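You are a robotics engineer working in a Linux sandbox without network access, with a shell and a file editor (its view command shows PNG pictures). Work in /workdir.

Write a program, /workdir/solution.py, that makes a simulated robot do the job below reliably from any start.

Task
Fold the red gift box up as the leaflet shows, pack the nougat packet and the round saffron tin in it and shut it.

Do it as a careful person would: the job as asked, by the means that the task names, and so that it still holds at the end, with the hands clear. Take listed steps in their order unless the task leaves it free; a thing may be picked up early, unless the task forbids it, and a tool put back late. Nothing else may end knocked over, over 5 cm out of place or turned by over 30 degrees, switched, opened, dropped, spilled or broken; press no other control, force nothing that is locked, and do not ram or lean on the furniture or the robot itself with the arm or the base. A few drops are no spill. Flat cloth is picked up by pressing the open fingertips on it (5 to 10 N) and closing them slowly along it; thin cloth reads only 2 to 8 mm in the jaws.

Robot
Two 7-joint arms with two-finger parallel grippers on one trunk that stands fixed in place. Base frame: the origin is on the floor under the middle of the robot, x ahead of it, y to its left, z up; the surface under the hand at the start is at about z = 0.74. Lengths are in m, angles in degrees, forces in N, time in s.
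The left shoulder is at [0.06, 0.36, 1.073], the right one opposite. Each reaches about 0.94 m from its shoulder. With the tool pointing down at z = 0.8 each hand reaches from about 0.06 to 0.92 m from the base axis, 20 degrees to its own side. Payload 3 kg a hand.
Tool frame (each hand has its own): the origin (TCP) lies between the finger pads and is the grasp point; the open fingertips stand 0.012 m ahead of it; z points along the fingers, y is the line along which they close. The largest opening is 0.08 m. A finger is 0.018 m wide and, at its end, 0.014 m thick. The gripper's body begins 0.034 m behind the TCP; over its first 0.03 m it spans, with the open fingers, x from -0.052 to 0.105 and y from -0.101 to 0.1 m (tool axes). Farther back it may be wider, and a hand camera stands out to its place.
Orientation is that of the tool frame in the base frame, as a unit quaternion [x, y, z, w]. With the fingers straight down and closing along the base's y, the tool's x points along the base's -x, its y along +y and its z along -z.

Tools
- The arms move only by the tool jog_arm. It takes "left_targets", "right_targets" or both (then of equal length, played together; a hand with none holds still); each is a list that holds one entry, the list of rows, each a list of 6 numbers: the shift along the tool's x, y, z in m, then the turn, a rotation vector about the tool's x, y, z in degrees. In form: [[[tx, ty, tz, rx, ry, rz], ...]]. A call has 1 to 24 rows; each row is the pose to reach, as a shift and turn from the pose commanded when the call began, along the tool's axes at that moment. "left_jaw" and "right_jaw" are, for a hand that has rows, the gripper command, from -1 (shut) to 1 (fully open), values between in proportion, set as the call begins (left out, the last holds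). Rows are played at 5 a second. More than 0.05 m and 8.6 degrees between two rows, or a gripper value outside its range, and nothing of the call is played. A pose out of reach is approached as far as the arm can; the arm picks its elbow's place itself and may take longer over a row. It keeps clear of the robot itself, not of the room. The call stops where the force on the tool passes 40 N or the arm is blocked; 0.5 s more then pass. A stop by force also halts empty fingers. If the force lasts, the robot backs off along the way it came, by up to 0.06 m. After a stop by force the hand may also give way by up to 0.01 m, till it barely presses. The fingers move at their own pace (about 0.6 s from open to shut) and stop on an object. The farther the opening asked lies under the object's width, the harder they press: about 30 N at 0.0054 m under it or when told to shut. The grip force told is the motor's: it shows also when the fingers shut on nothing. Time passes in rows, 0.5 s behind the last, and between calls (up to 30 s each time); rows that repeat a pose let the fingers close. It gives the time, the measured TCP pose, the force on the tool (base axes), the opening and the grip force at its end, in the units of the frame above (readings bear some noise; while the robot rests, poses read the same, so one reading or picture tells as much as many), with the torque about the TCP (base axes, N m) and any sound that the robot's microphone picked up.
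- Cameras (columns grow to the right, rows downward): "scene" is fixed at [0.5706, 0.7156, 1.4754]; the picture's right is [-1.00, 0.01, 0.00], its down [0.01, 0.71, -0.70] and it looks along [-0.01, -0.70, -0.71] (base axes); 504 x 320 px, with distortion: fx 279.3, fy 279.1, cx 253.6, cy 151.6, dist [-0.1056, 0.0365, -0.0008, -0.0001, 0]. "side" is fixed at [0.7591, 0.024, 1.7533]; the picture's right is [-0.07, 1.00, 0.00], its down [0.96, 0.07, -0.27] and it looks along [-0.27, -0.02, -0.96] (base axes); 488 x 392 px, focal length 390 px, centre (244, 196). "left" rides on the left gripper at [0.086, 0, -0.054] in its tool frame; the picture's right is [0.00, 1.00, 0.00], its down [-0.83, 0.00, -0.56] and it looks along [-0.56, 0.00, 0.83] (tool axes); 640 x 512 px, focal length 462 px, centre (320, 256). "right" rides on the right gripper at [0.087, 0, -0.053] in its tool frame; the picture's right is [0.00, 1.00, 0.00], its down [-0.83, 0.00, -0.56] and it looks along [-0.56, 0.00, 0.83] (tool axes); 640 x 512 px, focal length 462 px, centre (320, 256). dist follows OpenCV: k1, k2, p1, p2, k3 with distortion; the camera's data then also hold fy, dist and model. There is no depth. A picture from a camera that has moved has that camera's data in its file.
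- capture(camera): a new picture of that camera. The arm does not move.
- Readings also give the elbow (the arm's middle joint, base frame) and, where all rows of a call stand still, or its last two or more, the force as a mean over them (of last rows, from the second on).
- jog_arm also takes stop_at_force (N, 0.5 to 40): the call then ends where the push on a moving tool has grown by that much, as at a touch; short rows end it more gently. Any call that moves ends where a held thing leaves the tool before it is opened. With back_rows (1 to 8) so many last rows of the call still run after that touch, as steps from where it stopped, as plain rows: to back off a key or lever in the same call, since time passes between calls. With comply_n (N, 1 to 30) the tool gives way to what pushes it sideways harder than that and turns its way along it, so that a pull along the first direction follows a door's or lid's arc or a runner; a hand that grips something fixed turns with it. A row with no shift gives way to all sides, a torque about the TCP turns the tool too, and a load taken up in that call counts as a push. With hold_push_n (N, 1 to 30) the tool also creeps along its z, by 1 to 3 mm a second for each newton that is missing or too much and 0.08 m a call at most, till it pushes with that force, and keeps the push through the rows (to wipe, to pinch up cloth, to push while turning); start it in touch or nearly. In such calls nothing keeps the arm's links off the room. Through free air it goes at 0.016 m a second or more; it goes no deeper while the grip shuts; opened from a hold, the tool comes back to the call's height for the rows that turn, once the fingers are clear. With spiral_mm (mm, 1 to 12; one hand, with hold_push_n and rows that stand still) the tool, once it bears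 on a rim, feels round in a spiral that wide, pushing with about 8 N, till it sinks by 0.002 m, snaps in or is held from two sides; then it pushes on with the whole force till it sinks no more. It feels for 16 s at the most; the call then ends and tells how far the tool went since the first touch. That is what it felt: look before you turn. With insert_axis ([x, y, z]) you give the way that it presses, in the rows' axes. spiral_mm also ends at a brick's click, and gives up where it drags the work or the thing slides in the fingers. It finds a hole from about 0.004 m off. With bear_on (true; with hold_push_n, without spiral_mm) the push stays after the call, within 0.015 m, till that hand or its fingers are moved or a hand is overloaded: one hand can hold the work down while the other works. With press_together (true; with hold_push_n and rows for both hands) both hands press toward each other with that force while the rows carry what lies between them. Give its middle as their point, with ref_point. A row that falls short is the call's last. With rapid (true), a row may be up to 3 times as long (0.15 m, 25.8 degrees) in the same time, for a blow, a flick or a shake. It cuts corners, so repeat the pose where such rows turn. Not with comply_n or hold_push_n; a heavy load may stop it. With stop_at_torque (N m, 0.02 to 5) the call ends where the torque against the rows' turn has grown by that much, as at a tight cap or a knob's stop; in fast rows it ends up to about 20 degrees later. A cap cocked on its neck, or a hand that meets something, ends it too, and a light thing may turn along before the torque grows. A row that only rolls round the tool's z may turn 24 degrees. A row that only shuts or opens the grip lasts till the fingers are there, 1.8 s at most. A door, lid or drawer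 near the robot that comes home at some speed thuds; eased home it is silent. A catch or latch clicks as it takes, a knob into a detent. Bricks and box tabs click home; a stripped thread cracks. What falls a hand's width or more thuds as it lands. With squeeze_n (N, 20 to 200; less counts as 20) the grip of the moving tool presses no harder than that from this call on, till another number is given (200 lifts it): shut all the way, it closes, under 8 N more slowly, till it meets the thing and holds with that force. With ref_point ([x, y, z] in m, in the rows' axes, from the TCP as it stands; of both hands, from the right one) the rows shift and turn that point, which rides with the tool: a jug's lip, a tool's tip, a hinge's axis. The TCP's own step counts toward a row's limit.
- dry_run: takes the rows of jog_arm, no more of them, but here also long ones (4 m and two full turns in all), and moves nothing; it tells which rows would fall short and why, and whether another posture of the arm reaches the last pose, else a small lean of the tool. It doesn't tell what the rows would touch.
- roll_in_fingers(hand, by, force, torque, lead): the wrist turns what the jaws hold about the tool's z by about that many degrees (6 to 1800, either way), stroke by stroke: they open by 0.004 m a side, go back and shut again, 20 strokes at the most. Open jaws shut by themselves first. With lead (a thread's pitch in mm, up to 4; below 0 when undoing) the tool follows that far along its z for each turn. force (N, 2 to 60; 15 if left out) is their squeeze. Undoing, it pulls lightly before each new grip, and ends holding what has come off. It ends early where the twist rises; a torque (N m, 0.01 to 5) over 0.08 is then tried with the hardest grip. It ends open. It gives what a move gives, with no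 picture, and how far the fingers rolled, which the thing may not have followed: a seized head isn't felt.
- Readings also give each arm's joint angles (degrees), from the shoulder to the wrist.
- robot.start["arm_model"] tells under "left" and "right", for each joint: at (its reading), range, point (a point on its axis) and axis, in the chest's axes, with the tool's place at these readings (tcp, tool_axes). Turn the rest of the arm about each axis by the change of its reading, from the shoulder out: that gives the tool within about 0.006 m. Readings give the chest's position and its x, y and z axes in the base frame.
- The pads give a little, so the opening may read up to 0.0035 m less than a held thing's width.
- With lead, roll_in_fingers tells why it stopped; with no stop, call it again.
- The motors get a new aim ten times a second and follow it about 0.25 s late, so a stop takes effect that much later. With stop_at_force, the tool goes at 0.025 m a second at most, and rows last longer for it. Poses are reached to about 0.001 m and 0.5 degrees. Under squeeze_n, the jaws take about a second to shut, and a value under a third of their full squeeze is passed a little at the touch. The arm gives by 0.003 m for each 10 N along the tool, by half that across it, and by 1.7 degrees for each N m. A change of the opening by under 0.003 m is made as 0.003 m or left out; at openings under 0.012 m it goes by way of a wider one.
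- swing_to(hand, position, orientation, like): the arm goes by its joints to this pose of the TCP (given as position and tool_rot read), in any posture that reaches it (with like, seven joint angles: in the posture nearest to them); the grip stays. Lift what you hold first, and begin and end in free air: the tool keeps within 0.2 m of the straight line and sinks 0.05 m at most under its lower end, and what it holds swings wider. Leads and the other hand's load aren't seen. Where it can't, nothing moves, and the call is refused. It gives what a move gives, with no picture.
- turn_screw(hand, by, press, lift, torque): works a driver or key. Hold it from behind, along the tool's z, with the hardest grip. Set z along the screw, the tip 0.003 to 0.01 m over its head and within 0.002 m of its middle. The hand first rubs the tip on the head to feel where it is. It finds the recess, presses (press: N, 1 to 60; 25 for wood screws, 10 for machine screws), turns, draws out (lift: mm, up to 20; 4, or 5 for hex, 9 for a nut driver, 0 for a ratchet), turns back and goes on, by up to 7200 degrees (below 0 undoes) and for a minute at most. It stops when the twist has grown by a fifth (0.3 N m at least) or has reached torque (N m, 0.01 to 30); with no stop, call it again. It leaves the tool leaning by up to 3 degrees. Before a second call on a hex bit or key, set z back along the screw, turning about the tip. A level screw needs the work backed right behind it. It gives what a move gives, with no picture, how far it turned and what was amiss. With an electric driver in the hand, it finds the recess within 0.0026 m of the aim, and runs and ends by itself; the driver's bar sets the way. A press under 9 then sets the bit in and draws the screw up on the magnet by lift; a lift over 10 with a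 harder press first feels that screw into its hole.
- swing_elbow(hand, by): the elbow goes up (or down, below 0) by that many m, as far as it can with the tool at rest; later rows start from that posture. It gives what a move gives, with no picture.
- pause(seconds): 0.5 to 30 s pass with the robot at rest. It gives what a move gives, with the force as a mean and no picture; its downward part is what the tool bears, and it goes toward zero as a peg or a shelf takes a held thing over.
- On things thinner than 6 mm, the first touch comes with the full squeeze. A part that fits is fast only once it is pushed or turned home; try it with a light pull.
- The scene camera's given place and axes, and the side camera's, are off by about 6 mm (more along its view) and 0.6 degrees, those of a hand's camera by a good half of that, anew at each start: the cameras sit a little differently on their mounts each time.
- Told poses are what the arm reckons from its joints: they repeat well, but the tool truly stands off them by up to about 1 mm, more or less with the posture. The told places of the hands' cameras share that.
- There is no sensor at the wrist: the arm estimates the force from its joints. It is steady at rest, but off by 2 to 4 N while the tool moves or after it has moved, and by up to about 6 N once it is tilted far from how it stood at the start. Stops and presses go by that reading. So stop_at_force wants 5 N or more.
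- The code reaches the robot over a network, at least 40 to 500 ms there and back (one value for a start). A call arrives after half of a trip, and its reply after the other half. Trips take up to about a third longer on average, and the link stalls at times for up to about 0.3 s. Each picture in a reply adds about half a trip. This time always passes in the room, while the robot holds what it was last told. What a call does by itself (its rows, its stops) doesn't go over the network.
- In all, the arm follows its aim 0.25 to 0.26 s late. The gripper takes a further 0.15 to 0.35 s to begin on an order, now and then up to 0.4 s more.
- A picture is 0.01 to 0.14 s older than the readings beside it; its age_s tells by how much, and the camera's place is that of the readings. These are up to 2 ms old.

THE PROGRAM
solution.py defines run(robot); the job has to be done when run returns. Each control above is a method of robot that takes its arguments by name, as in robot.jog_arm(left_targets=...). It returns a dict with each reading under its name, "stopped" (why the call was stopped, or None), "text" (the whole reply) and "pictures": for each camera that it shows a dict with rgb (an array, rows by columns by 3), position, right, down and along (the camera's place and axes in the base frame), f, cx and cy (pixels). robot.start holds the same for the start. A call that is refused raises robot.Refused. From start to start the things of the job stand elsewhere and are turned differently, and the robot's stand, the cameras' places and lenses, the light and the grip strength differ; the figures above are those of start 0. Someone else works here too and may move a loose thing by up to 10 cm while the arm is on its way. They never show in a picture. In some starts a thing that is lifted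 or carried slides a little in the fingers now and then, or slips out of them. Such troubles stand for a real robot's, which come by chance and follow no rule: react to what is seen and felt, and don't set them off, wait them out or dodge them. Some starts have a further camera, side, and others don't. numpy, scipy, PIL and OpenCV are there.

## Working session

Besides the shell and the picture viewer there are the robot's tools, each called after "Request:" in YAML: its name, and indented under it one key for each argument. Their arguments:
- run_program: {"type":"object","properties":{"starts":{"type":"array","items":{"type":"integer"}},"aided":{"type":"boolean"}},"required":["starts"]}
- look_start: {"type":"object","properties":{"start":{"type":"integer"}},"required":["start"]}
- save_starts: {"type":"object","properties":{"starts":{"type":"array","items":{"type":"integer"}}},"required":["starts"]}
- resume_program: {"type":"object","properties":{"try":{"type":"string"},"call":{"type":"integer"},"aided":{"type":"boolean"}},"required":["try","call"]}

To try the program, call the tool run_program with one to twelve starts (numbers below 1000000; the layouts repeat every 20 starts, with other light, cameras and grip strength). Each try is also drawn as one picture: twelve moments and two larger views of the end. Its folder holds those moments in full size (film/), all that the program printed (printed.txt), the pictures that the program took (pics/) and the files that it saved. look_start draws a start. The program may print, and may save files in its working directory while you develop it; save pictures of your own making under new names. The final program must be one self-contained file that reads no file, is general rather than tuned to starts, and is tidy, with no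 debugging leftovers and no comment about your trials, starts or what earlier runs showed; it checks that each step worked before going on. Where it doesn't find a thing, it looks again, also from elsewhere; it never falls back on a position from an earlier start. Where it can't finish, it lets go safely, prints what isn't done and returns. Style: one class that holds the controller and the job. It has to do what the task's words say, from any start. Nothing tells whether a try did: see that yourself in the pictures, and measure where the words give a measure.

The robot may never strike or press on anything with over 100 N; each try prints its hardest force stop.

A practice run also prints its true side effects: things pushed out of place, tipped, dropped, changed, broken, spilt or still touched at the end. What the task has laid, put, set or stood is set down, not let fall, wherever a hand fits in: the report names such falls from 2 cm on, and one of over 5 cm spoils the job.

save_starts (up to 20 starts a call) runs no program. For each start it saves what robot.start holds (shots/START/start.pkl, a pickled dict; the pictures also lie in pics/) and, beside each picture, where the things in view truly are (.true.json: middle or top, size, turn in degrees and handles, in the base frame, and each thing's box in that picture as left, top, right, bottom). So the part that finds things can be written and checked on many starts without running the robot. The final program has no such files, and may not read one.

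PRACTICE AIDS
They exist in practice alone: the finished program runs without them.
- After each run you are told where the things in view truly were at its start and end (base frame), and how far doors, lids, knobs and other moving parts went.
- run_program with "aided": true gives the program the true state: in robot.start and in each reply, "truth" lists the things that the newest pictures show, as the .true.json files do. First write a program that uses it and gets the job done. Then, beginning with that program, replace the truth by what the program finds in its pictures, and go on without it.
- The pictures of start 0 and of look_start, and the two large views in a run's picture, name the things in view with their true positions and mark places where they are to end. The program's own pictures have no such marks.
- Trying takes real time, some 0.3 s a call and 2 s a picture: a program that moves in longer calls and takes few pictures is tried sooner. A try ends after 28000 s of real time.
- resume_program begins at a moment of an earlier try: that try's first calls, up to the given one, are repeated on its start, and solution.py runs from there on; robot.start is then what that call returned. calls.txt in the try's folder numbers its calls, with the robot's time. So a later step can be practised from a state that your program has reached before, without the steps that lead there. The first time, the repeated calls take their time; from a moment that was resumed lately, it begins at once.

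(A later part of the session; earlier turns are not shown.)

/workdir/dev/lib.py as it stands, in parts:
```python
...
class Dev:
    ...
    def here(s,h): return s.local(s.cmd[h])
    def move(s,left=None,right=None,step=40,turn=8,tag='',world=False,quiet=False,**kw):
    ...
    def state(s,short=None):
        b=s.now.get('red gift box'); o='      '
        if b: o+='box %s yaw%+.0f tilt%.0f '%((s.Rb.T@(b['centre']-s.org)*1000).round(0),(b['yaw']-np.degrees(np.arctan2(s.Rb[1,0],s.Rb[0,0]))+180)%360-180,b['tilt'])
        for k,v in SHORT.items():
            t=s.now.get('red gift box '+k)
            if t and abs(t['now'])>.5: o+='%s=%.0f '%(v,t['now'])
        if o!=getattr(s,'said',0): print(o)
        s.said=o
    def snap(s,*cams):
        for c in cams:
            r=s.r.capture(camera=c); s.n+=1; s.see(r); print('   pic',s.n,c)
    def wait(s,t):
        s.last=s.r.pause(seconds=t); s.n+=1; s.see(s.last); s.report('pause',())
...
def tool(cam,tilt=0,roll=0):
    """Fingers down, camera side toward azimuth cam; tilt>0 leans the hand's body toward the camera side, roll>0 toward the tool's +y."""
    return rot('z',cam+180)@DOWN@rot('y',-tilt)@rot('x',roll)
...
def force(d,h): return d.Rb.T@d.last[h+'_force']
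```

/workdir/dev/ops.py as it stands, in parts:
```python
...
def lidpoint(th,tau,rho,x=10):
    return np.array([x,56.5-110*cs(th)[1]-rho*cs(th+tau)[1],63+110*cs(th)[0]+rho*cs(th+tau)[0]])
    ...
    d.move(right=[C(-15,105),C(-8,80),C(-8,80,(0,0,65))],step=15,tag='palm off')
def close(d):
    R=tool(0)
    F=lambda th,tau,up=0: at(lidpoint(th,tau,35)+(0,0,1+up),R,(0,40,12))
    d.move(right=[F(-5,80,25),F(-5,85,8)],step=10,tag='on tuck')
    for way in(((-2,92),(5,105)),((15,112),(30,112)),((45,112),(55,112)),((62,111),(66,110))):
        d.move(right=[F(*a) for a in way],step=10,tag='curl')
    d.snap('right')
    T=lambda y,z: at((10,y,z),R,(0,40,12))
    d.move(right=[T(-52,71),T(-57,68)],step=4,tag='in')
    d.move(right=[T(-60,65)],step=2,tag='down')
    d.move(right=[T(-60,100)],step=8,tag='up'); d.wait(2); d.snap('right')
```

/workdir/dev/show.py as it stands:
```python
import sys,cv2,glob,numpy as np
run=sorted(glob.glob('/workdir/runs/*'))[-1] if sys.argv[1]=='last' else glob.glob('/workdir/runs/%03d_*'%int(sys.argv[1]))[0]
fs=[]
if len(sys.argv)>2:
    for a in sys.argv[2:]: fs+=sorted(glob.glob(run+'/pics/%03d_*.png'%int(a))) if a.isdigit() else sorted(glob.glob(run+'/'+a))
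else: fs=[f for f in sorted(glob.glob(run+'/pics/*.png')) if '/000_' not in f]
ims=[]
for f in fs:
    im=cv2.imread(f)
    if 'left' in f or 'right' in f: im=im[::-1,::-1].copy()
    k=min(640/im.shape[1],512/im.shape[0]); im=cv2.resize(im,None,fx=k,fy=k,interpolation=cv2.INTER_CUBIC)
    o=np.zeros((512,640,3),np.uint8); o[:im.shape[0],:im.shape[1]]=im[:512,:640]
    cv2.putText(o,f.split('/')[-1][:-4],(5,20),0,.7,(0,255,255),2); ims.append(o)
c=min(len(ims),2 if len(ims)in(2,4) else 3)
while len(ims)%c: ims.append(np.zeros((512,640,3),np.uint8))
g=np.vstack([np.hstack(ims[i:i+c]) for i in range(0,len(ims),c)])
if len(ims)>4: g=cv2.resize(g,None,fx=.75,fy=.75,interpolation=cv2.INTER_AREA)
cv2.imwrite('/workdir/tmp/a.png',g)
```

Request:
resume_program:
  try: "069_start13"
  call: 225
  aided: true

```text
start 13: the program ran to its end; ended at 634 s after 24 calls; force stops 0; side effects: gift box left side is still touched; gift box left roll is still touched; picture: runs/070_start13/film.png
truly, at the start (base frame, m): red gift box middle [0.472, 0.203, 0.741], turned -7.0 degrees; nougat packet middle [0.494, -0.176, 0.759], turned 118.0 degrees; red gift box inside top [0.473, 0.207, 0.742], turned -7.0 degrees; round saffron tin middle [0.576, -0.125, 0.758], turned 130.0 degrees; gift board middle [0.532, -0.152, 0.744], turned 122.0 degrees; red gift box back wall middle [0.483, 0.29, 0.741], turned to -0.0 degrees (shut 90.0, open 0.0); red gift box lid middle [0.494, 0.375, 0.741], turned to 0.0 degrees (shut 90.0, open 0.0); red gift box right back ear middle [0.59, 0.274, 0.741], turned to 0.0 degrees (shut 90.0, open 0.0); red gift box left back ear middle [0.376, 0.302, 0.741], turned to 0.0 degrees (shut 90.0, open 0.0); red gift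 box right lid wing middle [0.595, 0.363, 0.741], turned to 0.0 degrees (shut 90.0, open 0.0); red gift box right outer wall middle [0.588, 0.188, 0.741], turned to -0.0 degrees (shut 90.0, open 0.0); red gift box left lid wing middle [0.395, 0.389, 0.741], turned to 0.0 degrees (shut 90.0, open 0.0); red gift box right front ear middle [0.568, 0.105, 0.741], turned to -0.0 degrees (shut 90.0, open 0.0); red gift box left outer wall middle [0.356, 0.218, 0.741], turned to -0.0 degrees (shut 90.0, open 0.0); red gift box right wall top middle [0.621, 0.184, 0.741], turned to 0.0 degrees (shut 90.0, open 0.0); red gift box tuck flap middle [0.505, 0.457, 0.741], turned to -0.0 degrees (shut 90.0, open 0.0)
truly, at the end (base frame, m): red gift box middle [0.49, 0.178, 0.741], turned -90.0 degrees; nougat packet middle [0.497, 0.21, 0.752], turned -179.0 degrees; round saffron tin middle [0.482, 0.152, 0.751], turned 129.0 degrees; red gift box left wall top middle [0.49, 0.261, 0.803], turned to 86.6 degrees (shut 90.0, open 0.0); red gift box tuck flap middle [0.545, 0.178, 0.924], turned to 71.2 degrees (shut 90.0, open 0.0); red gift box left outer wall middle [0.49, 0.263, 0.772], turned to 90.4 degrees (shut 90.0, open 0.0); red gift box left inner wall middle [0.49, 0.258, 0.773], turned to 92.7 degrees (shut 90.0, open 0.0); red gift box left front ear middle [0.459, 0.261, 0.77], turned to 90.1 degrees (shut 90.0, open 0.0); red gift box left lid wing middle [0.536, 0.254, 0.862], turned to 93.7 degrees (shut 90.0, open 0.0); red gift box lid middle [0.558, 0.178, 0.857], turned to -9.8 degrees (shut 90.0, open 0.0); red gift box back wall middle [0.547, 0.178, 0.772], turned to 88.6 degrees (shut 90.0, open 0.0); red gift box right lid wing middle [0.536, 0.102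, 0.863], turned to 93.3 degrees (shut 90.0, open 0.0); red gift box front wall middle [0.434, 0.177, 0.772], turned to 90.0 degrees (shut 90.0, open 0.0); red gift box right wall top middle [0.491, 0.094, 0.803], turned to 89.1 degrees (shut 90.0, open 0.0); red gift box right inner wall middle [0.491, 0.097, 0.773], turned to 90.3 degrees (shut 90.0, open 0.0); red gift box right outer wall middle [0.491, 0.092, 0.772], turned to 89.6 degrees (shut 90.0, open 0.0)
truly, parts that move: red gift box back wall turns from 90 (shut) to 0 (open) degrees: -0 at the start, -0 to 90.3 on the way, 88.6 at the end; red gift box lid turns from 90 (shut) to 0 (open) degrees: 0 at the start, -25.8 to 4 on the way, -9.8 at the end; red gift box right back ear turns from 90 (shut) to 0 (open) degrees: 0 at the start, 0 to 89.5 on the way, 89.5 at the end; red gift box left back ear turns from 90 (shut) to 0 (open) degrees: 0 at the start, 0 to 0 on the way, 0 at the end; red gift box right lid wing turns from 90 (shut) to 0 (open) degrees: 0 at the start, 0 to 157.9 on the way, 93.3 at the end; red gift box right outer wall turns from 90 (shut) to 0 (open) degrees: -0 at the start, -0 to 89.6 on the way, 89.6 at the end; red gift box left lid wing turns from 90 (shut) to 0 (open) degrees: 0 at the start, 0 to 160.1 on the way, 93.7 at the end; red gift box right front ear turns from 90 (shut) to 0 (open) degrees: -0 at the start, -0 to 89.5 on the way, 89.5 at the end
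1 34 21 112 92 31 -136
      box [ 1. -1.  1.] yaw+0 tilt0 B=90 lid=2 RBe=90 Lo=90 Lt=87 Li=93 Ro=90 Rt=89 Ri=90 Lw=94 Rw=130 
#7 588s w22 | r p[ 69  45 121] e[ 0.3 -0.4 -0. ] F[ 2  0 -2] w21.2 q21 35 20 111 91 31 -136
      box [ 1. -1.  1.] yaw+0 tilt0 B=90 lid=1 RBe=90 Lo=90 Lt=87 Li=93 Ro=90 Rt=89 Ri=90 Lw=94 Rw=142 
#8 590s w12 | r p[ 70  50 120] e[ 0.5 -0.1 -0.1] F[ 2 -1  0] w11.6 q21 35 20 110 90 31 -135
      box [ 1. -1.  1.] yaw+0 tilt0 B=89 lid=1 RBe=90 Lo=90 Lt=87 Li=93 Ro=90 Rt=89 Ri=90 Lw=94 Rw=158 
#9 596s pause
#10 599s off | r p[115  46 131] e[-0.1  0.1  0.1] F[ 2  1 -2] w39.7 q17 30 20 117 90 35 -137
      box [ 1. -1.  1.] yaw+0 tilt0 F=90 B=89 lid=4 RBe=90 Lo=90 Lt=87 Li=93 Ro=90 Rt=89 Ri=90 Lw=94 Rw=93 
   pic 12 side
      box [ 1. -1.  1.] yaw+0 tilt0 F=90 B=89 lid=4 RBe=90 Lo=90 Lt=87 Li=93 Ro=90 Rt=89 Lw=94 Rw=93 
#13 605s at tuck | r p[ 10  57 208] e[0.2 0.3 0. ] F[0 0 1] w59.7 q40 38 9 82 -6 60 -39
      box [ 1. -1.  1.] yaw+0 tilt0 F=90 B=89 lid=4 Lo=90 Lt=87 Li=93 Ro=90 Rt=89 Ri=90 Lw=94 Rw=93 
#15 611s tuck gripped | r p[ 10  56 208] e[ 0.3 -0.2  0.1] F[ 1  0 -1] w2.0 q40 38 9 82 -6 60 -39
      box [ 1. -1.  1.] yaw+0 tilt0 F=90 B=89 lid=1 Lo=90 Lt=87 Li=93 Ro=90 Rt=89 Ri=90 Lw=94 Rw=93 
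#16 615s bent | r p[ 10  59 199] e[ 0. -0.  1.] F[ 3 -2  1] w2.0 q61 31 -12 102 -47 31 -1
      box [ 2. -0.  1.] yaw+0 tilt0 F=90 B=88 lid=-9 tuck=49 RBe=90 Lo=90 Lt=87 Li=93 Rt=89 Ri=90 Lw=94 Rw=93 
#17 618s open | r p[ 10  59 204] e[-0.4 -0.6  0.1] F[ 1 -1 -1] w80.0 q40 38 10 82 -7 60 -39
      box [ 2. -0.  1.] yaw+0 tilt0 F=90 B=89 lid=-1 tuck=9 Lo=90 Lt=87 Li=93 Ro=90 Rt=89 Ri=90 Lw=94 Rw=93 
#18 620s palm | r p[ 10  76 180] e[-0.1  0.6  1.7] F[ 0 -2  3] w80.0 q39 42 10 79 -7 59 -40
      box [ 2. -0.  1.] yaw+0 tilt0 F=90 B=88 lid=-16 tuck=53 RBe=90 Lo=90 Lt=87 Li=93 Rt=89 Ri=90 Lw=94 Rw=93 
#19 622s palm | r p[ 10  79 150] e[ 0.1 -0.3  0.1] F[1 0 1] w80.0 q39 45 9 79 -8 57 -40
      box [ 2. -0.  1.] yaw+0 tilt0 F=90 B=86 lid=-26 tuck=93 RBe=90 Lo=90 Lt=87 Li=93 Rt=89 Ri=90 Lw=94 Rw=93 
#20 624s palm | r p[ 10  90 130] e[0.  0.1 0.4] F[ 0 -2  0] w80.0 q46 43 2 88 -19 41 -30
      box [ 2. -0.  1.] yaw+0 tilt0 F=90 B=86 lid=-26 tuck=121 RBe=90 Lo=90 Lt=87 Li=93 Rt=89 Ri=90 Lw=94 Rw=93 
#21 630s pause
#22 633s palm off | r p[ 10  60 219] e[ 0.1 -0.1 -0.2] F[ 1  0 -2] w80.0 q39 38 11 81 -7 62 -39
      box [ 2. -0.  1.] yaw+0 tilt0 F=90 B=88 lid=-10 tuck=71 Lo=90 Lt=87 Li=93 Ro=90 Rt=89 Ri=90 Lw=94 Rw=93 
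   pic 23 side
   pic 24 scene
```

```bash
cd /workdir; python dev/show.py last; head -8 runs/070_start13/printed.txt | cut -c1-200; tail -2 runs/070_start13/calls.txt
```

```text
state restored
#2 574s ledge | l p[-98   1  68] e[-1.5  0.7  4.4] F[ 0  1 11] w76.0 q100 -58 -117 146 -24 23 -90
      box [-0. -1.  1.] yaw+0 tilt0 F=90 B=89 lid=4 RFe=90 RBe=90 Lo=90 Lt=87 Li=93 Ro=90 Rt=89 Ri=90 Lw=94 
#3 577s released | r p[170 -70 130] e[ 0.2 -0.1 -0.1] F[ 0  1 -2] w27.8 q31 13 16 140 48 16 -89
      box [-0. -1.  1.] yaw+0 tilt0 F=90 B=89 lid=4 RFe=90 Lo=90 Lt=87 Li=93 Ro=90 Rt=89 Ri=90 Lw=94 Rw=3 
#4 580s behind wing | r p[129 108 121] e[-0.1  0.  -0. ] F[ 1  1 -1] w47.8 q17 36 15 108 82 39 -132
      box [-0. -1.  1.] yaw+0 tilt0 F=90 B=89 lid=4 RBe=90 Lo=90 Lt=87 Li=93 Ro=90 Rt=89 Ri=90 Lw=94 Rw=3 
#5 585s swept | r p[ 70  54 121] e[ 0.4 -0.6  0.3] F[ 3 -1  0] w48.1 q21 36 20 110 89 32 -135
248 633.1 s capture
249 633.8 s capture
```

View /workdir/tmp/a.png

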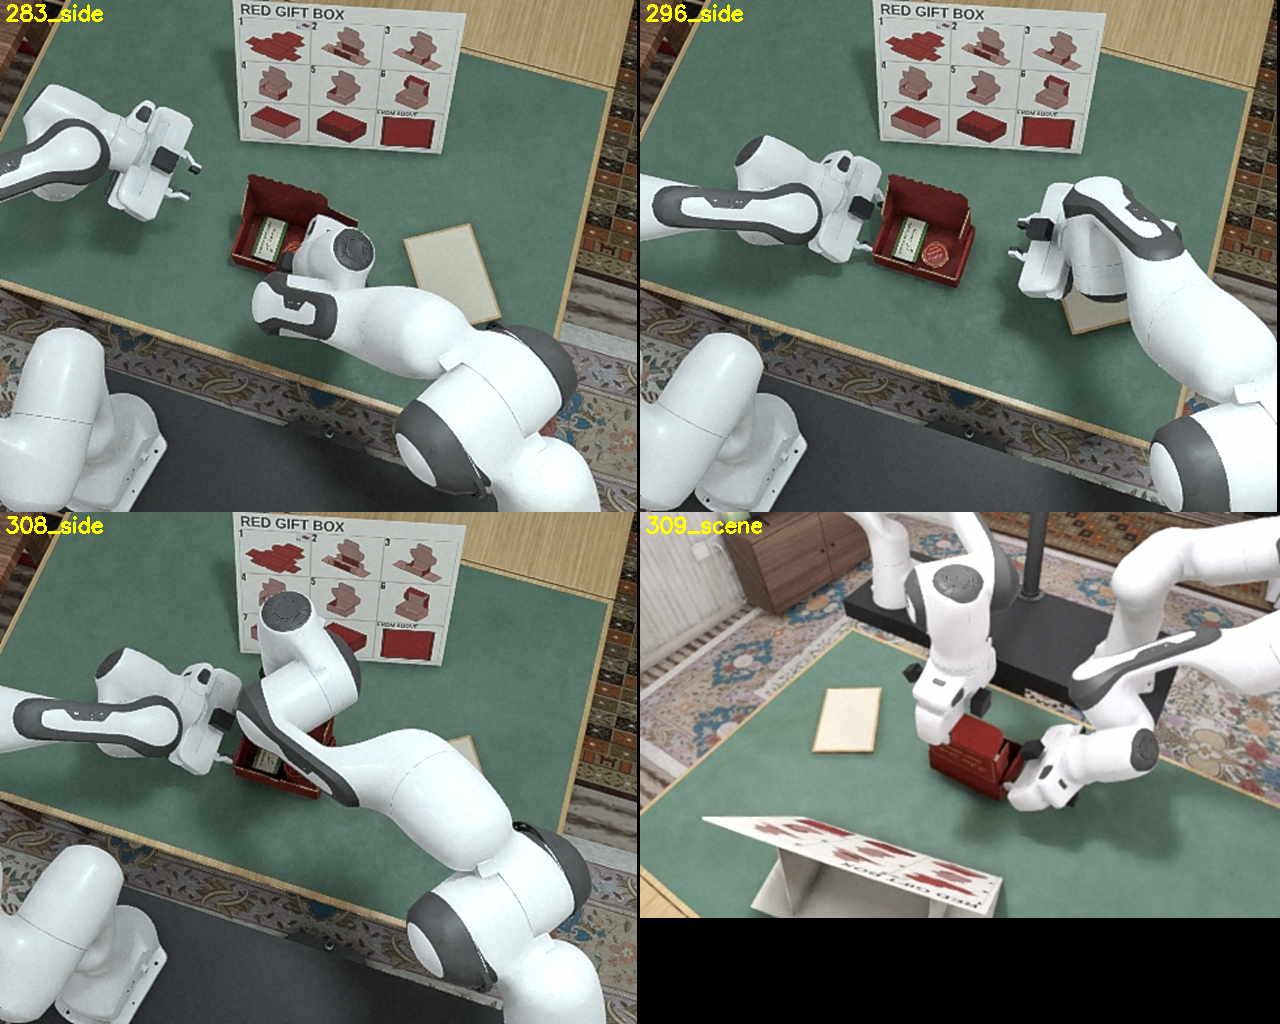

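```bash
cd /workdir; cat > solution.py <<'E'
import sys; sys.path.insert(0,'/workdir')
from dev.ops import *
def run(robot):
    d=Dev(robot)
    close(d); d.snap('side','scene','left'); d.state()
E
```

```text
(no output)
```

Request:
resume_program:
  try: "070_start13"
  call: 249
  aided: true

```text
start 13: the program ran to its end; ended at 642 s after 4 calls; force stops 1, the hardest at 46 N; side effects: gift box lid is still touched; gift box left side is still touched; gift box flap is still touched; picture: runs/071_start13/film.png
truly, at the start (base frame, m): red gift box middle [0.472, 0.203, 0.741], turned -7.0 degrees; nougat packet middle [0.494, -0.176, 0.759], turned 118.0 degrees; red gift box inside top [0.473, 0.207, 0.742], turned -7.0 degrees; round saffron tin middle [0.576, -0.125, 0.758], turned 130.0 degrees; gift board middle [0.532, -0.152, 0.744], turned 122.0 degrees; red gift box back wall middle [0.483, 0.29, 0.741], turned to -0.0 degrees (shut 90.0, open 0.0); red gift box lid middle [0.494, 0.375, 0.741], turned to 0.0 degrees (shut 90.0, open 0.0); red gift box right back ear middle [0.59, 0.274, 0.741], turned to 0.0 degrees (shut 90.0, open 0.0); red gift box left back ear middle [0.376, 0.302, 0.741], turned to 0.0 degrees (shut 90.0, open 0.0); red gift box right lid wing middle [0.595, 0.363, 0.741], turned to 0.0 degrees (shut 90.0, open 0.0); red gift box right outer wall middle [0.588, 0.188, 0.741], turned to -0.0 degrees (shut 90.0, open 0.0); red gift box left lid wing middle [0.395, 0.389, 0.741], turned to 0.0 degrees (shut 90.0, open 0.0); red gift box right front ear middle [0.568, 0.105, 0.741], turned to -0.0 degrees (shut 90.0, open 0.0); red gift box left outer wall middle [0.356, 0.218, 0.741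], turned to -0.0 degrees (shut 90.0, open 0.0); red gift box right wall top middle [0.621, 0.184, 0.741], turned to 0.0 degrees (shut 90.0, open 0.0); red gift box tuck flap middle [0.505, 0.457, 0.741], turned to -0.0 degrees (shut 90.0, open 0.0)
truly, at the end (base frame, m): red gift box middle [0.491, 0.178, 0.741], turned -90.0 degrees; nougat packet middle [0.497, 0.21, 0.752], turned -180.0 degrees; red gift box inside top [0.495, 0.178, 0.742], turned -90.0 degrees; round saffron tin middle [0.482, 0.152, 0.751], turned 129.0 degrees; red gift box left wall top middle [0.49, 0.261, 0.803], turned to 86.6 degrees (shut 90.0, open 0.0); red gift box tuck flap middle [0.506, 0.178, 0.91], turned to 87.0 degrees (shut 90.0, open 0.0); red gift box left outer wall middle [0.49, 0.263, 0.772], turned to 90.3 degrees (shut 90.0, open 0.0); red gift box left inner wall middle [0.49, 0.258, 0.773], turned to 92.7 degrees (shut 90.0, open 0.0); red gift box lid middle [0.54, 0.178, 0.858], turned to 5.7 degrees (shut 90.0, open 0.0); red gift box left back ear middle [0.521, 0.261, 0.77], turned to 89.8 degrees (shut 90.0, open 0.0); red gift box left front ear middle [0.459, 0.261, 0.77], turned to 90.0 degrees (shut 90.0, open 0.0); red gift box left lid wing middle [0.516, 0.254, 0.856], turned to 93.7 degrees (shut 90.0, open 0.0); red gift box right lid wing middle [0.517, 0.102, 0.856], turned to 93.3 degrees (shut 90.0, open 0.0); red gift box right wall top middle [0.491, 0.094, 0.803], turned to 89.0 degrees (shut 90.0, open 0.0); red gift box back wall middle [0.546, 0.178, 0.772], turned to 90.7 degrees (shut 90.0, open 0.0); red gift box front wall middle [0.435, 0.177, 0.772], turned to 90.0 degrees (shut 90.0, open 0.0)
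truly, parts that move: red gift box back wall turns from 90 (shut) to 0 (open) degrees: -0 at the start, -0 to 90.7 on the way, 90.7 at the end; red gift box lid turns from 90 (shut) to 0 (open) degrees: 0 at the start, -25.8 to 5.9 on the way, 5.7 at the end; red gift box right back ear turns from 90 (shut) to 0 (open) degrees: 0 at the start, 0 to 89.5 on the way, 89.5 at the end; red gift box left back ear turns from 90 (shut) to 0 (open) degrees: 0 at the start, 0 to 89.8 on the way, 89.8 at the end; red gift box right lid wing turns from 90 (shut) to 0 (open) degrees: 0 at the start, 0 to 157.9 on the way, 93.3 at the end; red gift box right outer wall turns from 90 (shut) to 0 (open) degrees: -0 at the start, -0 to 89.6 on the way, 89.6 at the end; red gift box left lid wing turns from 90 (shut) to 0 (open) degrees: 0 at the start, 0 to 93.8 on the way, 93.7 at the end; red gift box right front ear turns from 90 (shut) to 0 (open) degrees: -0 at the start, -0 to 89.5 on the way, 89.5 at the end
state restored
#1 636s on tuck | r p[ 10  71 200] e[ 0.  -0.4  0.3] F[ 0 -1  0] w80.0
      box [ 2. -0.  1.] yaw+0 tilt0 F=90 B=89 lid=-12 tuck=86 Lo=90 Lt=87 Li=93 Ro=90 Rt=89 Ri=90 Lw=94 Rw=93 
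#2 638s curl | r p[ 10  54 174] e[ 0.5 -0.   0.2] F[0 1 0] w80.0
      box [ 2. -0.  1.] yaw+0 tilt0 F=90 B=89 lid=-4 tuck=107 RBe=90 Lo=90 Lt=87 Li=93 Rt=89 Ri=90 Lw=94 Rw=93 
#3 640s curl | r p[ 10  20 144] e[-0.4  0.1  0.5] F[-1  0  1] w80.0
      box [ 2. -0.  1.] yaw+0 tilt0 F=90 B=90 lid=1 tuck=84 RBe=90 Lo=90 Lt=87 Li=93 Rt=89 Ri=90 Lw=94 Rw=93 
#4 642s curl | r p[ 10  10 136] e[-0.  11.  30.9] F[1 0 2] w80.0
      box [ 2. -0.  1.] yaw+0 tilt0 F=90 B=90 lid=6 tuck=88 Lo=90 Lt=87 Li=93 Ro=90 Rt=89 Ri=90 Lw=94 Rw=93 
   STOP stopped in row 5 (right hand): the force on the tool passed its limit at 46 N (the readings are from after the stop); the commanded pose is now the measured one
```

```bash
cd /workdir; python - <<'E'
s=open('dev/ops.py').read()
i=s.index('def close(d)')
s=s[:i]+'''def close(d):
    R=tool(0)
    def C(th,tau,w,up=0):
        tl=max(np.tan(np.radians(th)),0); depth=(w-2)/(tl-np.tan(np.radians(th+tau)))
        return at(lidpoint(th,tau,0)+(0,1+depth*tl,up-depth),R,(0,-w/2,12))
    p,_=C(-10,112,36)
    d.move(right=[(p+(0,0,55),R)]*2,right_jaw=36/40-1,step=10,tag='above')
    d.move(right=[C(-10,112,36,20),C(-10,112,36),C(0,112,36),C(10,114,36),C(20,114,36),C(30,116,36)],step=8,tag='c30')
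    d.move(right=[C(34,116,46),C(41,116,46),C(48,116,46)],right_jaw=46/40-1,step=8,tag='c48')
    d.move(right=[C(52,116,56),C(58,116,56),C(63,114,56),C(68,111,56)],right_jaw=56/40-1,step=8,tag='c68')
    d.snap('right','left')
    T=lambda th: at((10,56.5-110*cs(th)[1]-3+56,63+1+(110*cs(th)[1]+3-56)/np.tan(np.radians(th))),R,(0,-28,12))
    d.move(right=[T(a) for a in(72,76,80)],step=4,tag='in')
    d.move(right=[T(a) for a in(84,87,89)],step=2,tag='down')
    p,_=d.here('right')
    d.move(right=[(p+(0,0,60),R)],step=8,tag='up'); d.wait(2); d.snap('right')
'''
open('dev/ops.py','w').write(s)
E
python - <<'E'
import sys; sys.path.insert(0,'/workdir')
from dev.ops import *
print(tool(0))
E
```

```text
[[ 1. -0.  0.]
 [-0. -1.  0.]
 [ 0.  0. -1.]]
```

Request:
resume_program:
  try: "070_start13"
  call: 249
  aided: true

```text
start 13: the program ran to its end; ended at 640 s after 2 calls; force stops 1, the hardest at 45 N; side effects: gift box flap is still touched; gift box left side is still touched; picture: runs/072_start13/film.png
truly, at the start (base frame, m): red gift box middle [0.472, 0.203, 0.741], turned -7.0 degrees; nougat packet middle [0.494, -0.176, 0.759], turned 118.0 degrees; red gift box inside top [0.473, 0.207, 0.742], turned -7.0 degrees; round saffron tin middle [0.576, -0.125, 0.758], turned 130.0 degrees; gift board middle [0.532, -0.152, 0.744], turned 122.0 degrees; red gift box back wall middle [0.483, 0.29, 0.741], turned to -0.0 degrees (shut 90.0, open 0.0); red gift box lid middle [0.494, 0.375, 0.741], turned to 0.0 degrees (shut 90.0, open 0.0); red gift box right back ear middle [0.59, 0.274, 0.741], turned to 0.0 degrees (shut 90.0, open 0.0); red gift box left back ear middle [0.376, 0.302, 0.741], turned to 0.0 degrees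 (shut 90.0, open 0.0); red gift box right lid wing middle [0.595, 0.363, 0.741], turned to 0.0 degrees (shut 90.0, open 0.0); red gift box right outer wall middle [0.588, 0.188, 0.741], turned to -0.0 degrees (shut 90.0, open 0.0); red gift box left lid wing middle [0.395, 0.389, 0.741], turned to 0.0 degrees (shut 90.0, open 0.0); red gift box right front ear middle [0.568, 0.105, 0.741], turned to -0.0 degrees (shut 90.0, open 0.0); red gift box left outer wall middle [0.356, 0.218, 0.741], turned to -0.0 degrees (shut 90.0, open 0.0); red gift box right wall top middle [0.621, 0.184, 0.741], turned to 0.0 degrees (shut 90.0, open 0.0); red gift box tuck flap middle [0.505, 0.457, 0.741], turned to -0.0 degrees (shut 90.0, open 0.0)
truly, at the end (base frame, m): red gift box middle [0.49, 0.178, 0.741], turned -90.0 degrees; nougat packet middle [0.497, 0.21, 0.752], turned -179.0 degrees; round saffron tin middle [0.482, 0.152, 0.751], turned 129.0 degrees; red gift box tuck flap middle [0.517, 0.178, 0.91], turned to 94.5 degrees (shut 90.0, open 0.0); red gift box left wall top middle [0.49, 0.261, 0.803], turned to 86.6 degrees (shut 90.0, open 0.0); red gift box left outer wall middle [0.49, 0.263, 0.772], turned to 90.3 degrees (shut 90.0, open 0.0); red gift box left inner wall middle [0.49, 0.258, 0.773], turned to 92.7 degrees (shut 90.0, open 0.0); red gift box left front ear middle [0.459, 0.261, 0.77], turned to 90.0 degrees (shut 90.0, open 0.0); red gift box left lid wing middle [0.521, 0.254, 0.859], turned to 93.7 degrees (shut 90.0, open 0.0); red gift box lid middle [0.545, 0.178, 0.858], turned to -1.2 degrees (shut 90.0, open 0.0); red gift box right lid wing middle [0.522, 0.102, 0.859], turned to 93.3 degrees (shut 90.0, open 0.0); red gift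 box back wall middle [0.546, 0.178, 0.772], turned to 91.2 degrees (shut 90.0, open 0.0); red gift box front wall middle [0.434, 0.178, 0.772], turned to 90.0 degrees (shut 90.0, open 0.0); gift box leaflet middle [0.831, 0.162, 0.873], turned -77.0 degrees; gift board middle [0.532, -0.152, 0.744], turned 122.0 degrees
truly, parts that move: red gift box back wall turns from 90 (shut) to 0 (open) degrees: -0 at the start, -0 to 91.2 on the way, 91.2 at the end; red gift box lid turns from 90 (shut) to 0 (open) degrees: 0 at the start, -9.8 to 0 on the way, -1.2 at the end; red gift box right back ear turns from 90 (shut) to 0 (open) degrees: 0 at the start, 0 to 0 on the way, 0 at the end; red gift box left back ear turns from 90 (shut) to 0 (open) degrees: 0 at the start, 0 to 0 on the way, 0 at the end; red gift box right lid wing turns from 90 (shut) to 0 (open) degrees: 0 at the start, 0 to 93.3 on the way, 93.3 at the end; red gift box right outer wall turns from 90 (shut) to 0 (open) degrees: -0 at the start, -0 to -0 on the way, -0 at the end; red gift box left lid wing turns from 90 (shut) to 0 (open) degrees: 0 at the start, 0 to 93.7 on the way, 93.7 at the end; red gift box right front ear turns from 90 (shut) to 0 (open) degrees: -0 at the start, -0 to -0 on the way, -0 at the end
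state restored
#1 636s above | r p[ 10  58 231] e[-0.1 -0.7  0.1] F[ 1  0 -1] w60.0
      box [ 2. -0.  1.] yaw+0 tilt0 F=90 B=89 lid=-10 tuck=71 LFe=90 Lo=90 Lt=87 Li=93 Lw=94 Rw=93 
#2 640s c30 | r p[ 10  26 184] e[-0.4 25.9 40.5] F[2 1 4] w36.0
      box [ 2. -0.  1.] yaw+0 tilt0 F=90 B=91 lid=-1 tuck=95 LFe=90 Lo=90 Lt=87 Li=93 Lw=94 Rw=93 
   STOP stopped in row 17 (right hand): the force on the tool passed its limit at 45 N (the readings are from after the stop); the commanded pose is now the measured one
```

```bash
cd /workdir; python - <<'E'
s=open('dev/ops.py').read()
a=s.index("    p,_=C(-10,112,36)"); b=s.index("    d.move(right=[C(34,116,46)")
s=s[:a]+'''    S=lambda z: at((10,98,z),R,(0,-28,12))
    d.move(right=[S(225)]*4,right_jaw=56/40-1,step=10,tag='above')
    d.move(right=[S(190),S(157)],step=8,tag='straddled')
    d.move(right=[S(157)]+[C(a,t,40) for a,t in((-8,122),(0,118),(10,116))],right_jaw=0,step=6,tag='c10')
    d.move(right=[C(20,116,40),C(30,116,40)],step=8,tag='c30')
'''+s[b:]
open('dev/ops.py','w').write(s)
E
```

```text
(no output)
```

Request:
resume_program:
  try: "070_start13"
  call: 249
  aided: true

```text
start 13: the program ran to its end; ended at 663 s after 16 calls; force stops 0; side effects: gift box left side is still touched; picture: runs/073_start13/film.png
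truly, at the start (base frame, m): red gift box middle [0.472, 0.203, 0.741], turned -7.0 degrees; nougat packet middle [0.494, -0.176, 0.759], turned 118.0 degrees; red gift box inside top [0.473, 0.207, 0.742], turned -7.0 degrees; round saffron tin middle [0.576, -0.125, 0.758], turned 130.0 degrees; gift board middle [0.532, -0.152, 0.744], turned 122.0 degrees; red gift box back wall middle [0.483, 0.29, 0.741], turned to -0.0 degrees (shut 90.0, open 0.0); red gift box lid middle [0.494, 0.375, 0.741], turned to 0.0 degrees (shut 90.0, open 0.0); red gift box right back ear middle [0.59, 0.274, 0.741], turned to 0.0 degrees (shut 90.0, open 0.0); red gift box left back ear middle [0.376, 0.302, 0.741], turned to 0.0 degrees (shut 90.0, open 0.0); red gift box right lid wing middle [0.595, 0.363, 0.741], turned to 0.0 degrees (shut 90.0, open 0.0); red gift box right outer wall middle [0.588, 0.188, 0.741], turned to -0.0 degrees (shut 90.0, open 0.0); red gift box left lid wing middle [0.395, 0.389, 0.741], turned to 0.0 degrees (shut 90.0, open 0.0); red gift box right front ear middle [0.568, 0.105, 0.741], turned to -0.0 degrees (shut 90.0, open 0.0); red gift box left outer wall middle [0.356, 0.218, 0.741], turned to -0.0 degrees (shut 90.0, open 0.0); red gift box right wall top middle [0.621, 0.184, 0.741], turned to 0.0 degrees (shut 90.0, open 0.0); red gift box tuck flap middle [0.505, 0.457, 0.741], turned to -0.0 degrees (shut 90.0, open 0.0)
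truly, at the end (base frame, m): red gift box middle [0.49, 0.177, 0.741], turned -90.0 degrees; red gift box left wall top middle [0.49, 0.26, 0.803], turned to 86.6 degrees (shut 90.0, open 0.0); red gift box left lid wing middle [0.488, 0.253, 0.782], turned to 93.7 degrees (shut 90.0, open 0.0); red gift box left outer wall middle [0.49, 0.263, 0.772], turned to 90.4 degrees (shut 90.0, open 0.0); red gift box lid middle [0.49, 0.177, 0.805], turned to 87.0 degrees (shut 90.0, open 0.0); red gift box tuck flap middle [0.435, 0.177, 0.779], turned to 92.6 degrees (shut 90.0, open 0.0); red gift box front wall middle [0.434, 0.177, 0.772], turned to 89.3 degrees (shut 90.0, open 0.0); red gift box right wall top middle [0.49, 0.094, 0.803], turned to 89.0 degrees (shut 90.0, open 0.0); red gift box back wall middle [0.545, 0.178, 0.772], turned to 91.2 degrees (shut 90.0, open 0.0); red gift box right lid wing middle [0.488, 0.101, 0.782], turned to 93.2 degrees (shut 90.0, open 0.0); red gift box right inner wall middle [0.49, 0.097, 0.773], turned to 90.3 degrees (shut 90.0, open 0.0); red gift box right front ear middle [0.459, 0.094, 0.771], turned to 89.5 degrees (shut 90.0, open 0.0); gift box leaflet middle [0.831, 0.162, 0.873], turned -77.0 degrees; gift board middle [0.532, -0.152, 0.744], turned 122.0 degrees
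truly, parts that move: red gift box back wall turns from 90 (shut) to 0 (open) degrees: -0 at the start, -0 to 91.2 on the way, 91.2 at the end; red gift box lid turns from 90 (shut) to 0 (open) degrees: 0 at the start, -12 to 87 on the way, 87 at the end; red gift box right back ear turns from 90 (shut) to 0 (open) degrees: 0 at the start, 0 to 0 on the way, 0 at the end; red gift box left back ear turns from 90 (shut) to 0 (open) degrees: 0 at the start, 0 to 0 on the way, 0 at the end; red gift box right lid wing turns from 90 (shut) to 0 (open) degrees: 0 at the start, 0 to 93.3 on the way, 93.2 at the end; red gift box right outer wall turns from 90 (shut) to 0 (open) degrees: -0 at the start, -0 to 89.6 on the way, 89.6 at the end; red gift box left lid wing turns from 90 (shut) to 0 (open) degrees: 0 at the start, 0 to 93.7 on the way, 93.7 at the end; red gift box right front ear turns from 90 (shut) to 0 (open) degrees: -0 at the start, -0 to 89.5 on the way, 89.5 at the end
state restored
#1 636s above | r p[ 10  70 237] e[ 0.2 -0.3 -0.4] F[ 1  0 -2] w56.0
      box [ 2. -0.  1.] yaw+0 tilt0 F=90 B=89 lid=-10 tuck=71 LFe=90 Lo=90 Lt=87 Li=93 Lw=94 Rw=93 
#2 639s straddled | r p[ 10  70 170] e[-0.1  0.2  0.6] F[-1 -1  1] w56.0
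      box [ 2. -0.  1.] yaw+0 tilt0 F=90 B=89 lid=-12 tuck=121 LFe=90 Lo=90 Lt=87 Li=93 Lw=94 Rw=93 
#3 643s c10 | r p[ 10  23 160] e[0.1 0.1 0.8] F[0 0 1] w38.9
      box [ 2. -0.  1.] yaw+0 tilt0 F=90 B=90 lid=10 tuck=116 LFe=90 Lo=90 Lt=87 Li=93 Lw=94 Rw=93 
#4 644s c30 | r p[ 10   0 140] e[ 0.1 -0.1  0.6] F[1 0 2] w39.1
      box [ 2. -0.  1.] yaw+0 tilt0 F=90 B=91 lid=28 tuck=117 LFe=90 Lo=90 Lt=87 Li=93 Lw=94 Rw=93 
#5 647s c48 | r p[ 10 -13 119] e[-0.3 -0.3  1.4] F[0 0 2] w46.1
      box [ 2. -0.  1.] yaw+0 tilt0 F=90 B=91 lid=45 tuck=116 LFe=90 Lo=90 Lt=87 Li=93 Lw=94 Rw=93 
#6 649s c68 | r p[ 10 -18  96] e[-0.1  0.8  1. ] F[-1  2  2] w56.8
      box [ 2. -0.  1.] yaw+0 tilt0 F=90 B=91 lid=65 tuck=113 LFe=90 Lo=90 Lt=87 Li=93 Lw=94 Rw=93 
   pic 7 right
   pic 8 left
#9 652s in | r p[ 10 -28  86] e[-0.  -0.8 -0.1] F[1 0 0] w56.0
      box [ 3. -0.  1.] yaw+0 tilt0 F=90 B=91 lid=78 tuck=100 RFe=90 Lo=90 Lt=87 Li=93 Ro=90 Rt=89 Ri=90 Lw=94 Rw=93 
#10 654s down | r p[ 10 -28  77] e[0.3 0.3 0.4] F[1 0 1] w56.0
      box [ 3. -0.  1.] yaw+0 tilt0 F=89 B=91 lid=87 tuck=92 RFe=90 Lo=90 Lt=87 Li=93 Ro=90 Rt=89 Ri=90 Lw=94 Rw=93 
#11 656s up | r p[ 10 -28 137] e[-0.1  0.1 -0.2] F[ 0  0 -2] w56.0
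#12 660s pause
   pic 13 right
   pic 14 side
   pic 15 scene
   pic 16 left
      box [ 3. -0.  1.] yaw+0 tilt0 F=89 B=91 lid=87 tuck=93 RFe=90 Lo=90 Lt=87 Rt=89 Ri=90 Lw=94 Rw=93
```

```bash
cd /workdir; python dev/show.py last; tail -1 runs/073_start13/calls.txt
```

```text
265 662.1 s capture
```

View /workdir/tmp/a.png

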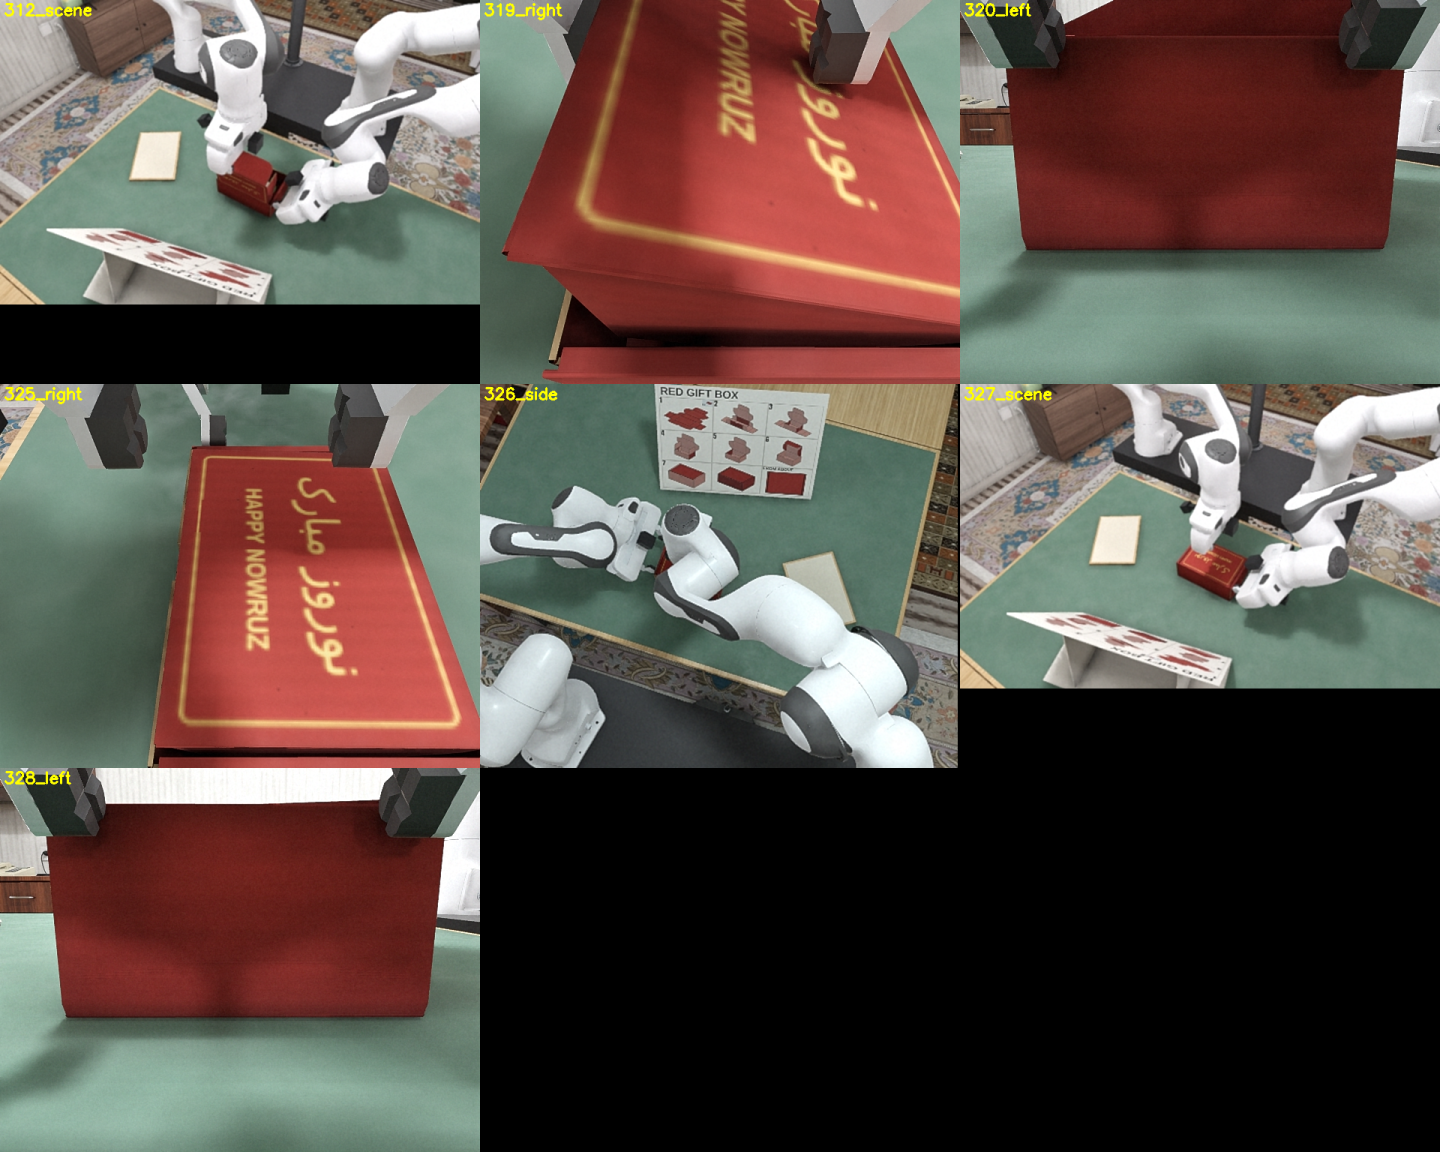

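```bash
cd /workdir; cat >> dev/ops.py <<'E'
def seat(d):
    R=tool(-90); T=lambda z: at((5,-44,z),R,(0,0,12))
    d.move(right=[T(110),T(76)],right_jaw=.2,tag='over lid')
    for z in(66,64,62,60,57,54):
        d.move(right=[T(z)]*2,step=2,tag='z%d'%z)
        if force(d,'right')[2]>12: break
    d.wait(4)
    d.move(right=[T(75),T(130)],step=20,tag='up')
E
cat > solution.py <<'E'
import sys; sys.path.insert(0,'/workdir')
from dev.ops import *
def run(robot):
    d=Dev(robot)
    seat(d); p,R=d.here('left'); d.move(left=[(p+(-10,0,15),R),(p+(-80,0,80),R)]); d.wait(30); d.snap('right','scene'); d.state()
E
```

```text
(no output)
```

Request:
resume_program:
  try: "073_start13"
  call: 265
  aided: true

```text
start 13: the program ran to its end; ended at 716 s after 13 calls; force stops 0; side effects: none; picture: runs/074_start13/film.png
truly, at the start (base frame, m): red gift box middle [0.472, 0.203, 0.741], turned -7.0 degrees; nougat packet middle [0.494, -0.176, 0.759], turned 118.0 degrees; red gift box inside top [0.473, 0.207, 0.742], turned -7.0 degrees; round saffron tin middle [0.576, -0.125, 0.758], turned 130.0 degrees; gift board middle [0.532, -0.152, 0.744], turned 122.0 degrees; red gift box back wall middle [0.483, 0.29, 0.741], turned to -0.0 degrees (shut 90.0, open 0.0); red gift box lid middle [0.494, 0.375, 0.741], turned to 0.0 degrees (shut 90.0, open 0.0); red gift box right back ear middle [0.59, 0.274, 0.741], turned to 0.0 degrees (shut 90.0, open 0.0); red gift box left back ear middle [0.376, 0.302, 0.741], turned to 0.0 degrees (shut 90.0, open 0.0); red gift box right lid wing middle [0.595, 0.363, 0.741], turned to 0.0 degrees (shut 90.0, open 0.0); red gift box right outer wall middle [0.588, 0.188, 0.741], turned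 to -0.0 degrees (shut 90.0, open 0.0); red gift box left lid wing middle [0.395, 0.389, 0.741], turned to 0.0 degrees (shut 90.0, open 0.0); red gift box right front ear middle [0.568, 0.105, 0.741], turned to -0.0 degrees (shut 90.0, open 0.0); red gift box left outer wall middle [0.356, 0.218, 0.741], turned to -0.0 degrees (shut 90.0, open 0.0); red gift box right wall top middle [0.621, 0.184, 0.741], turned to 0.0 degrees (shut 90.0, open 0.0); red gift box tuck flap middle [0.505, 0.457, 0.741], turned to -0.0 degrees (shut 90.0, open 0.0)
truly, at the end (base frame, m): red gift box middle [0.49, 0.177, 0.741], turned -90.0 degrees; nougat packet middle [0.496, 0.209, 0.752], turned -180.0 degrees; round saffron tin middle [0.481, 0.152, 0.751], turned 129.0 degrees; red gift box lid middle [0.49, 0.177, 0.801], turned to 91.4 degrees (shut 90.0, open 0.0); red gift box front wall middle [0.434, 0.177, 0.772], turned to 89.4 degrees (shut 90.0, open 0.0); red gift box tuck flap middle [0.436, 0.177, 0.771], turned to 88.1 degrees (shut 90.0, open 0.0); red gift box right wall top middle [0.49, 0.094, 0.803], turned to 89.0 degrees (shut 90.0, open 0.0); red gift box left wall top middle [0.49, 0.261, 0.803], turned to 86.6 degrees (shut 90.0, open 0.0); red gift box right lid wing middle [0.49, 0.101, 0.778], turned to 93.2 degrees (shut 90.0, open 0.0); red gift box right front ear middle [0.459, 0.094, 0.771], turned to 89.5 degrees (shut 90.0, open 0.0); red gift box left lid wing middle [0.49, 0.253, 0.778], turned to 93.7 degrees (shut 90.0, open 0.0); red gift box right inner wall middle [0.49, 0.096, 0.773], turned to 90.3 degrees (shut 90.0, open 0.0); red gift box right outer wall middle [0.49, 0.091, 0.772], turned to 89.6 degrees (shut 90.0, open 0.0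); red gift box left front ear middle [0.458, 0.261, 0.771], turned to 89.5 degrees (shut 90.0, open 0.0); red gift box left outer wall middle [0.49, 0.263, 0.772], turned to 89.6 degrees (shut 90.0, open 0.0); red gift box left inner wall middle [0.49, 0.258, 0.773], turned to 92.8 degrees (shut 90.0, open 0.0)
truly, parts that move: red gift box back wall turns from 90 (shut) to 0 (open) degrees: -0 at the start, -0 to 91.2 on the way, 90.7 at the end; red gift box lid turns from 90 (shut) to 0 (open) degrees: 0 at the start, -12 to 91.5 on the way, 91.4 at the end; red gift box right back ear turns from 90 (shut) to 0 (open) degrees: 0 at the start, 0 to 0 on the way, 0 at the end; red gift box left back ear turns from 90 (shut) to 0 (open) degrees: 0 at the start, 0 to 0 on the way, 0 at the end; red gift box right lid wing turns from 90 (shut) to 0 (open) degrees: 0 at the start, 0 to 93.3 on the way, 93.2 at the end; red gift box right outer wall turns from 90 (shut) to 0 (open) degrees: -0 at the start, -0 to 89.6 on the way, 89.6 at the end; red gift box left lid wing turns from 90 (shut) to 0 (open) degrees: 0 at the start, 0 to 93.7 on the way, 93.7 at the end; red gift box right front ear turns from 90 (shut) to 0 (open) degrees: -0 at the start, -0 to 89.5 on the way, 89.5 at the end
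frame from truth
#1 666s over lid | r p[  6 -45  88] e[ 0.7 -0.6  0. ] F[ 1  1 -2] w48.4
      box [0. 0. 1.] yaw+0 tilt0 F=89 B=91 lid=87 tuck=93 LFe=90 Lo=90 Lt=87 Li=93 Lw=94 Rw=93 
#2 668s z66 | r p[  5 -44  78] e[ 0.1 -0.4  0.4] F[ 0 -1  0] w48.4
      box [0. 0. 1.] yaw+0 tilt0 F=89 B=91 lid=88 tuck=92 LFe=90 Lo=90 Lt=87 Li=93 Lw=94 Rw=93 
#3 670s z64 | r p[  5 -44  76] e[ 0.1 -0.3  0.4] F[ 0 -1  0] w48.4
      box [0. 0. 1.] yaw+0 tilt0 F=89 B=91 lid=89 tuck=91 LFe=90 Lo=90 Lt=87 Li=93 Lw=94 Rw=93 
#4 671s z62 | r p[  5 -44  75] e[ 0.5 -0.4  0.5] F[1 0 0] w48.4
      box [0. 0. 1.] yaw+0 tilt0 F=89 B=91 lid=90 tuck=90 LFe=91 Lo=90 Lt=87 Li=93 Lw=94 Rw=93 
#5 672s z60 | r p[  5 -44  73] e[ 0.2 -0.5  0.6] F[ 1 -1  0] w48.4
      box [0. 0. 1.] yaw+0 tilt0 F=89 B=91 lid=91 tuck=89 LFe=91 Lo=90 Lt=87 Li=93 Lw=94 Rw=93 
#6 674s z57 | r p[  5 -44  72] e[ 0.1 -0.5  3.4] F[ 3 -2  6] w48.1
      box [0. 0. 1.] yaw+0 tilt0 F=89 B=91 lid=91 tuck=88 LFe=91 Lo=90 Lt=87 Li=93 Lw=94 Rw=93 
#7 675s z54 | r p[  5 -44  72] e[ 0.1 -0.1  6.2] F[ 5 -3 12] w48.1
      box [0. 0. 1.] yaw+0 tilt0 F=89 B=91 lid=92 tuck=88 LFe=91 Lo=90 Lt=87 Li=93 Lw=94 Rw=93 
#8 680s pause
#9 682s up | r p[  6 -44 142] e[ 0.6 -0.5  0.2] F[ 0  0 -1] w48.4
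#10 684s  | l p[-180    1  144] e[ 1.2 -0.5 -1.6] F[ 2  1 -1] w76.0
      box [0. 0. 1.] yaw+0 tilt0 F=89 B=91 lid=91 tuck=88 LFe=90 Lo=90 Lt=87 Li=93 Lw=94 Rw=93 
#11 715s pause
   pic 12 right
   pic 13 scene
      box [0. 0. 1.] yaw+0 tilt0 F=89 lid=91 tuck=88 LFe=90 RFe=90 Lo=90 Lt=87 Li=93 Ro=90 Rt=89 Ri=90 Lw=94 Rw=93
```

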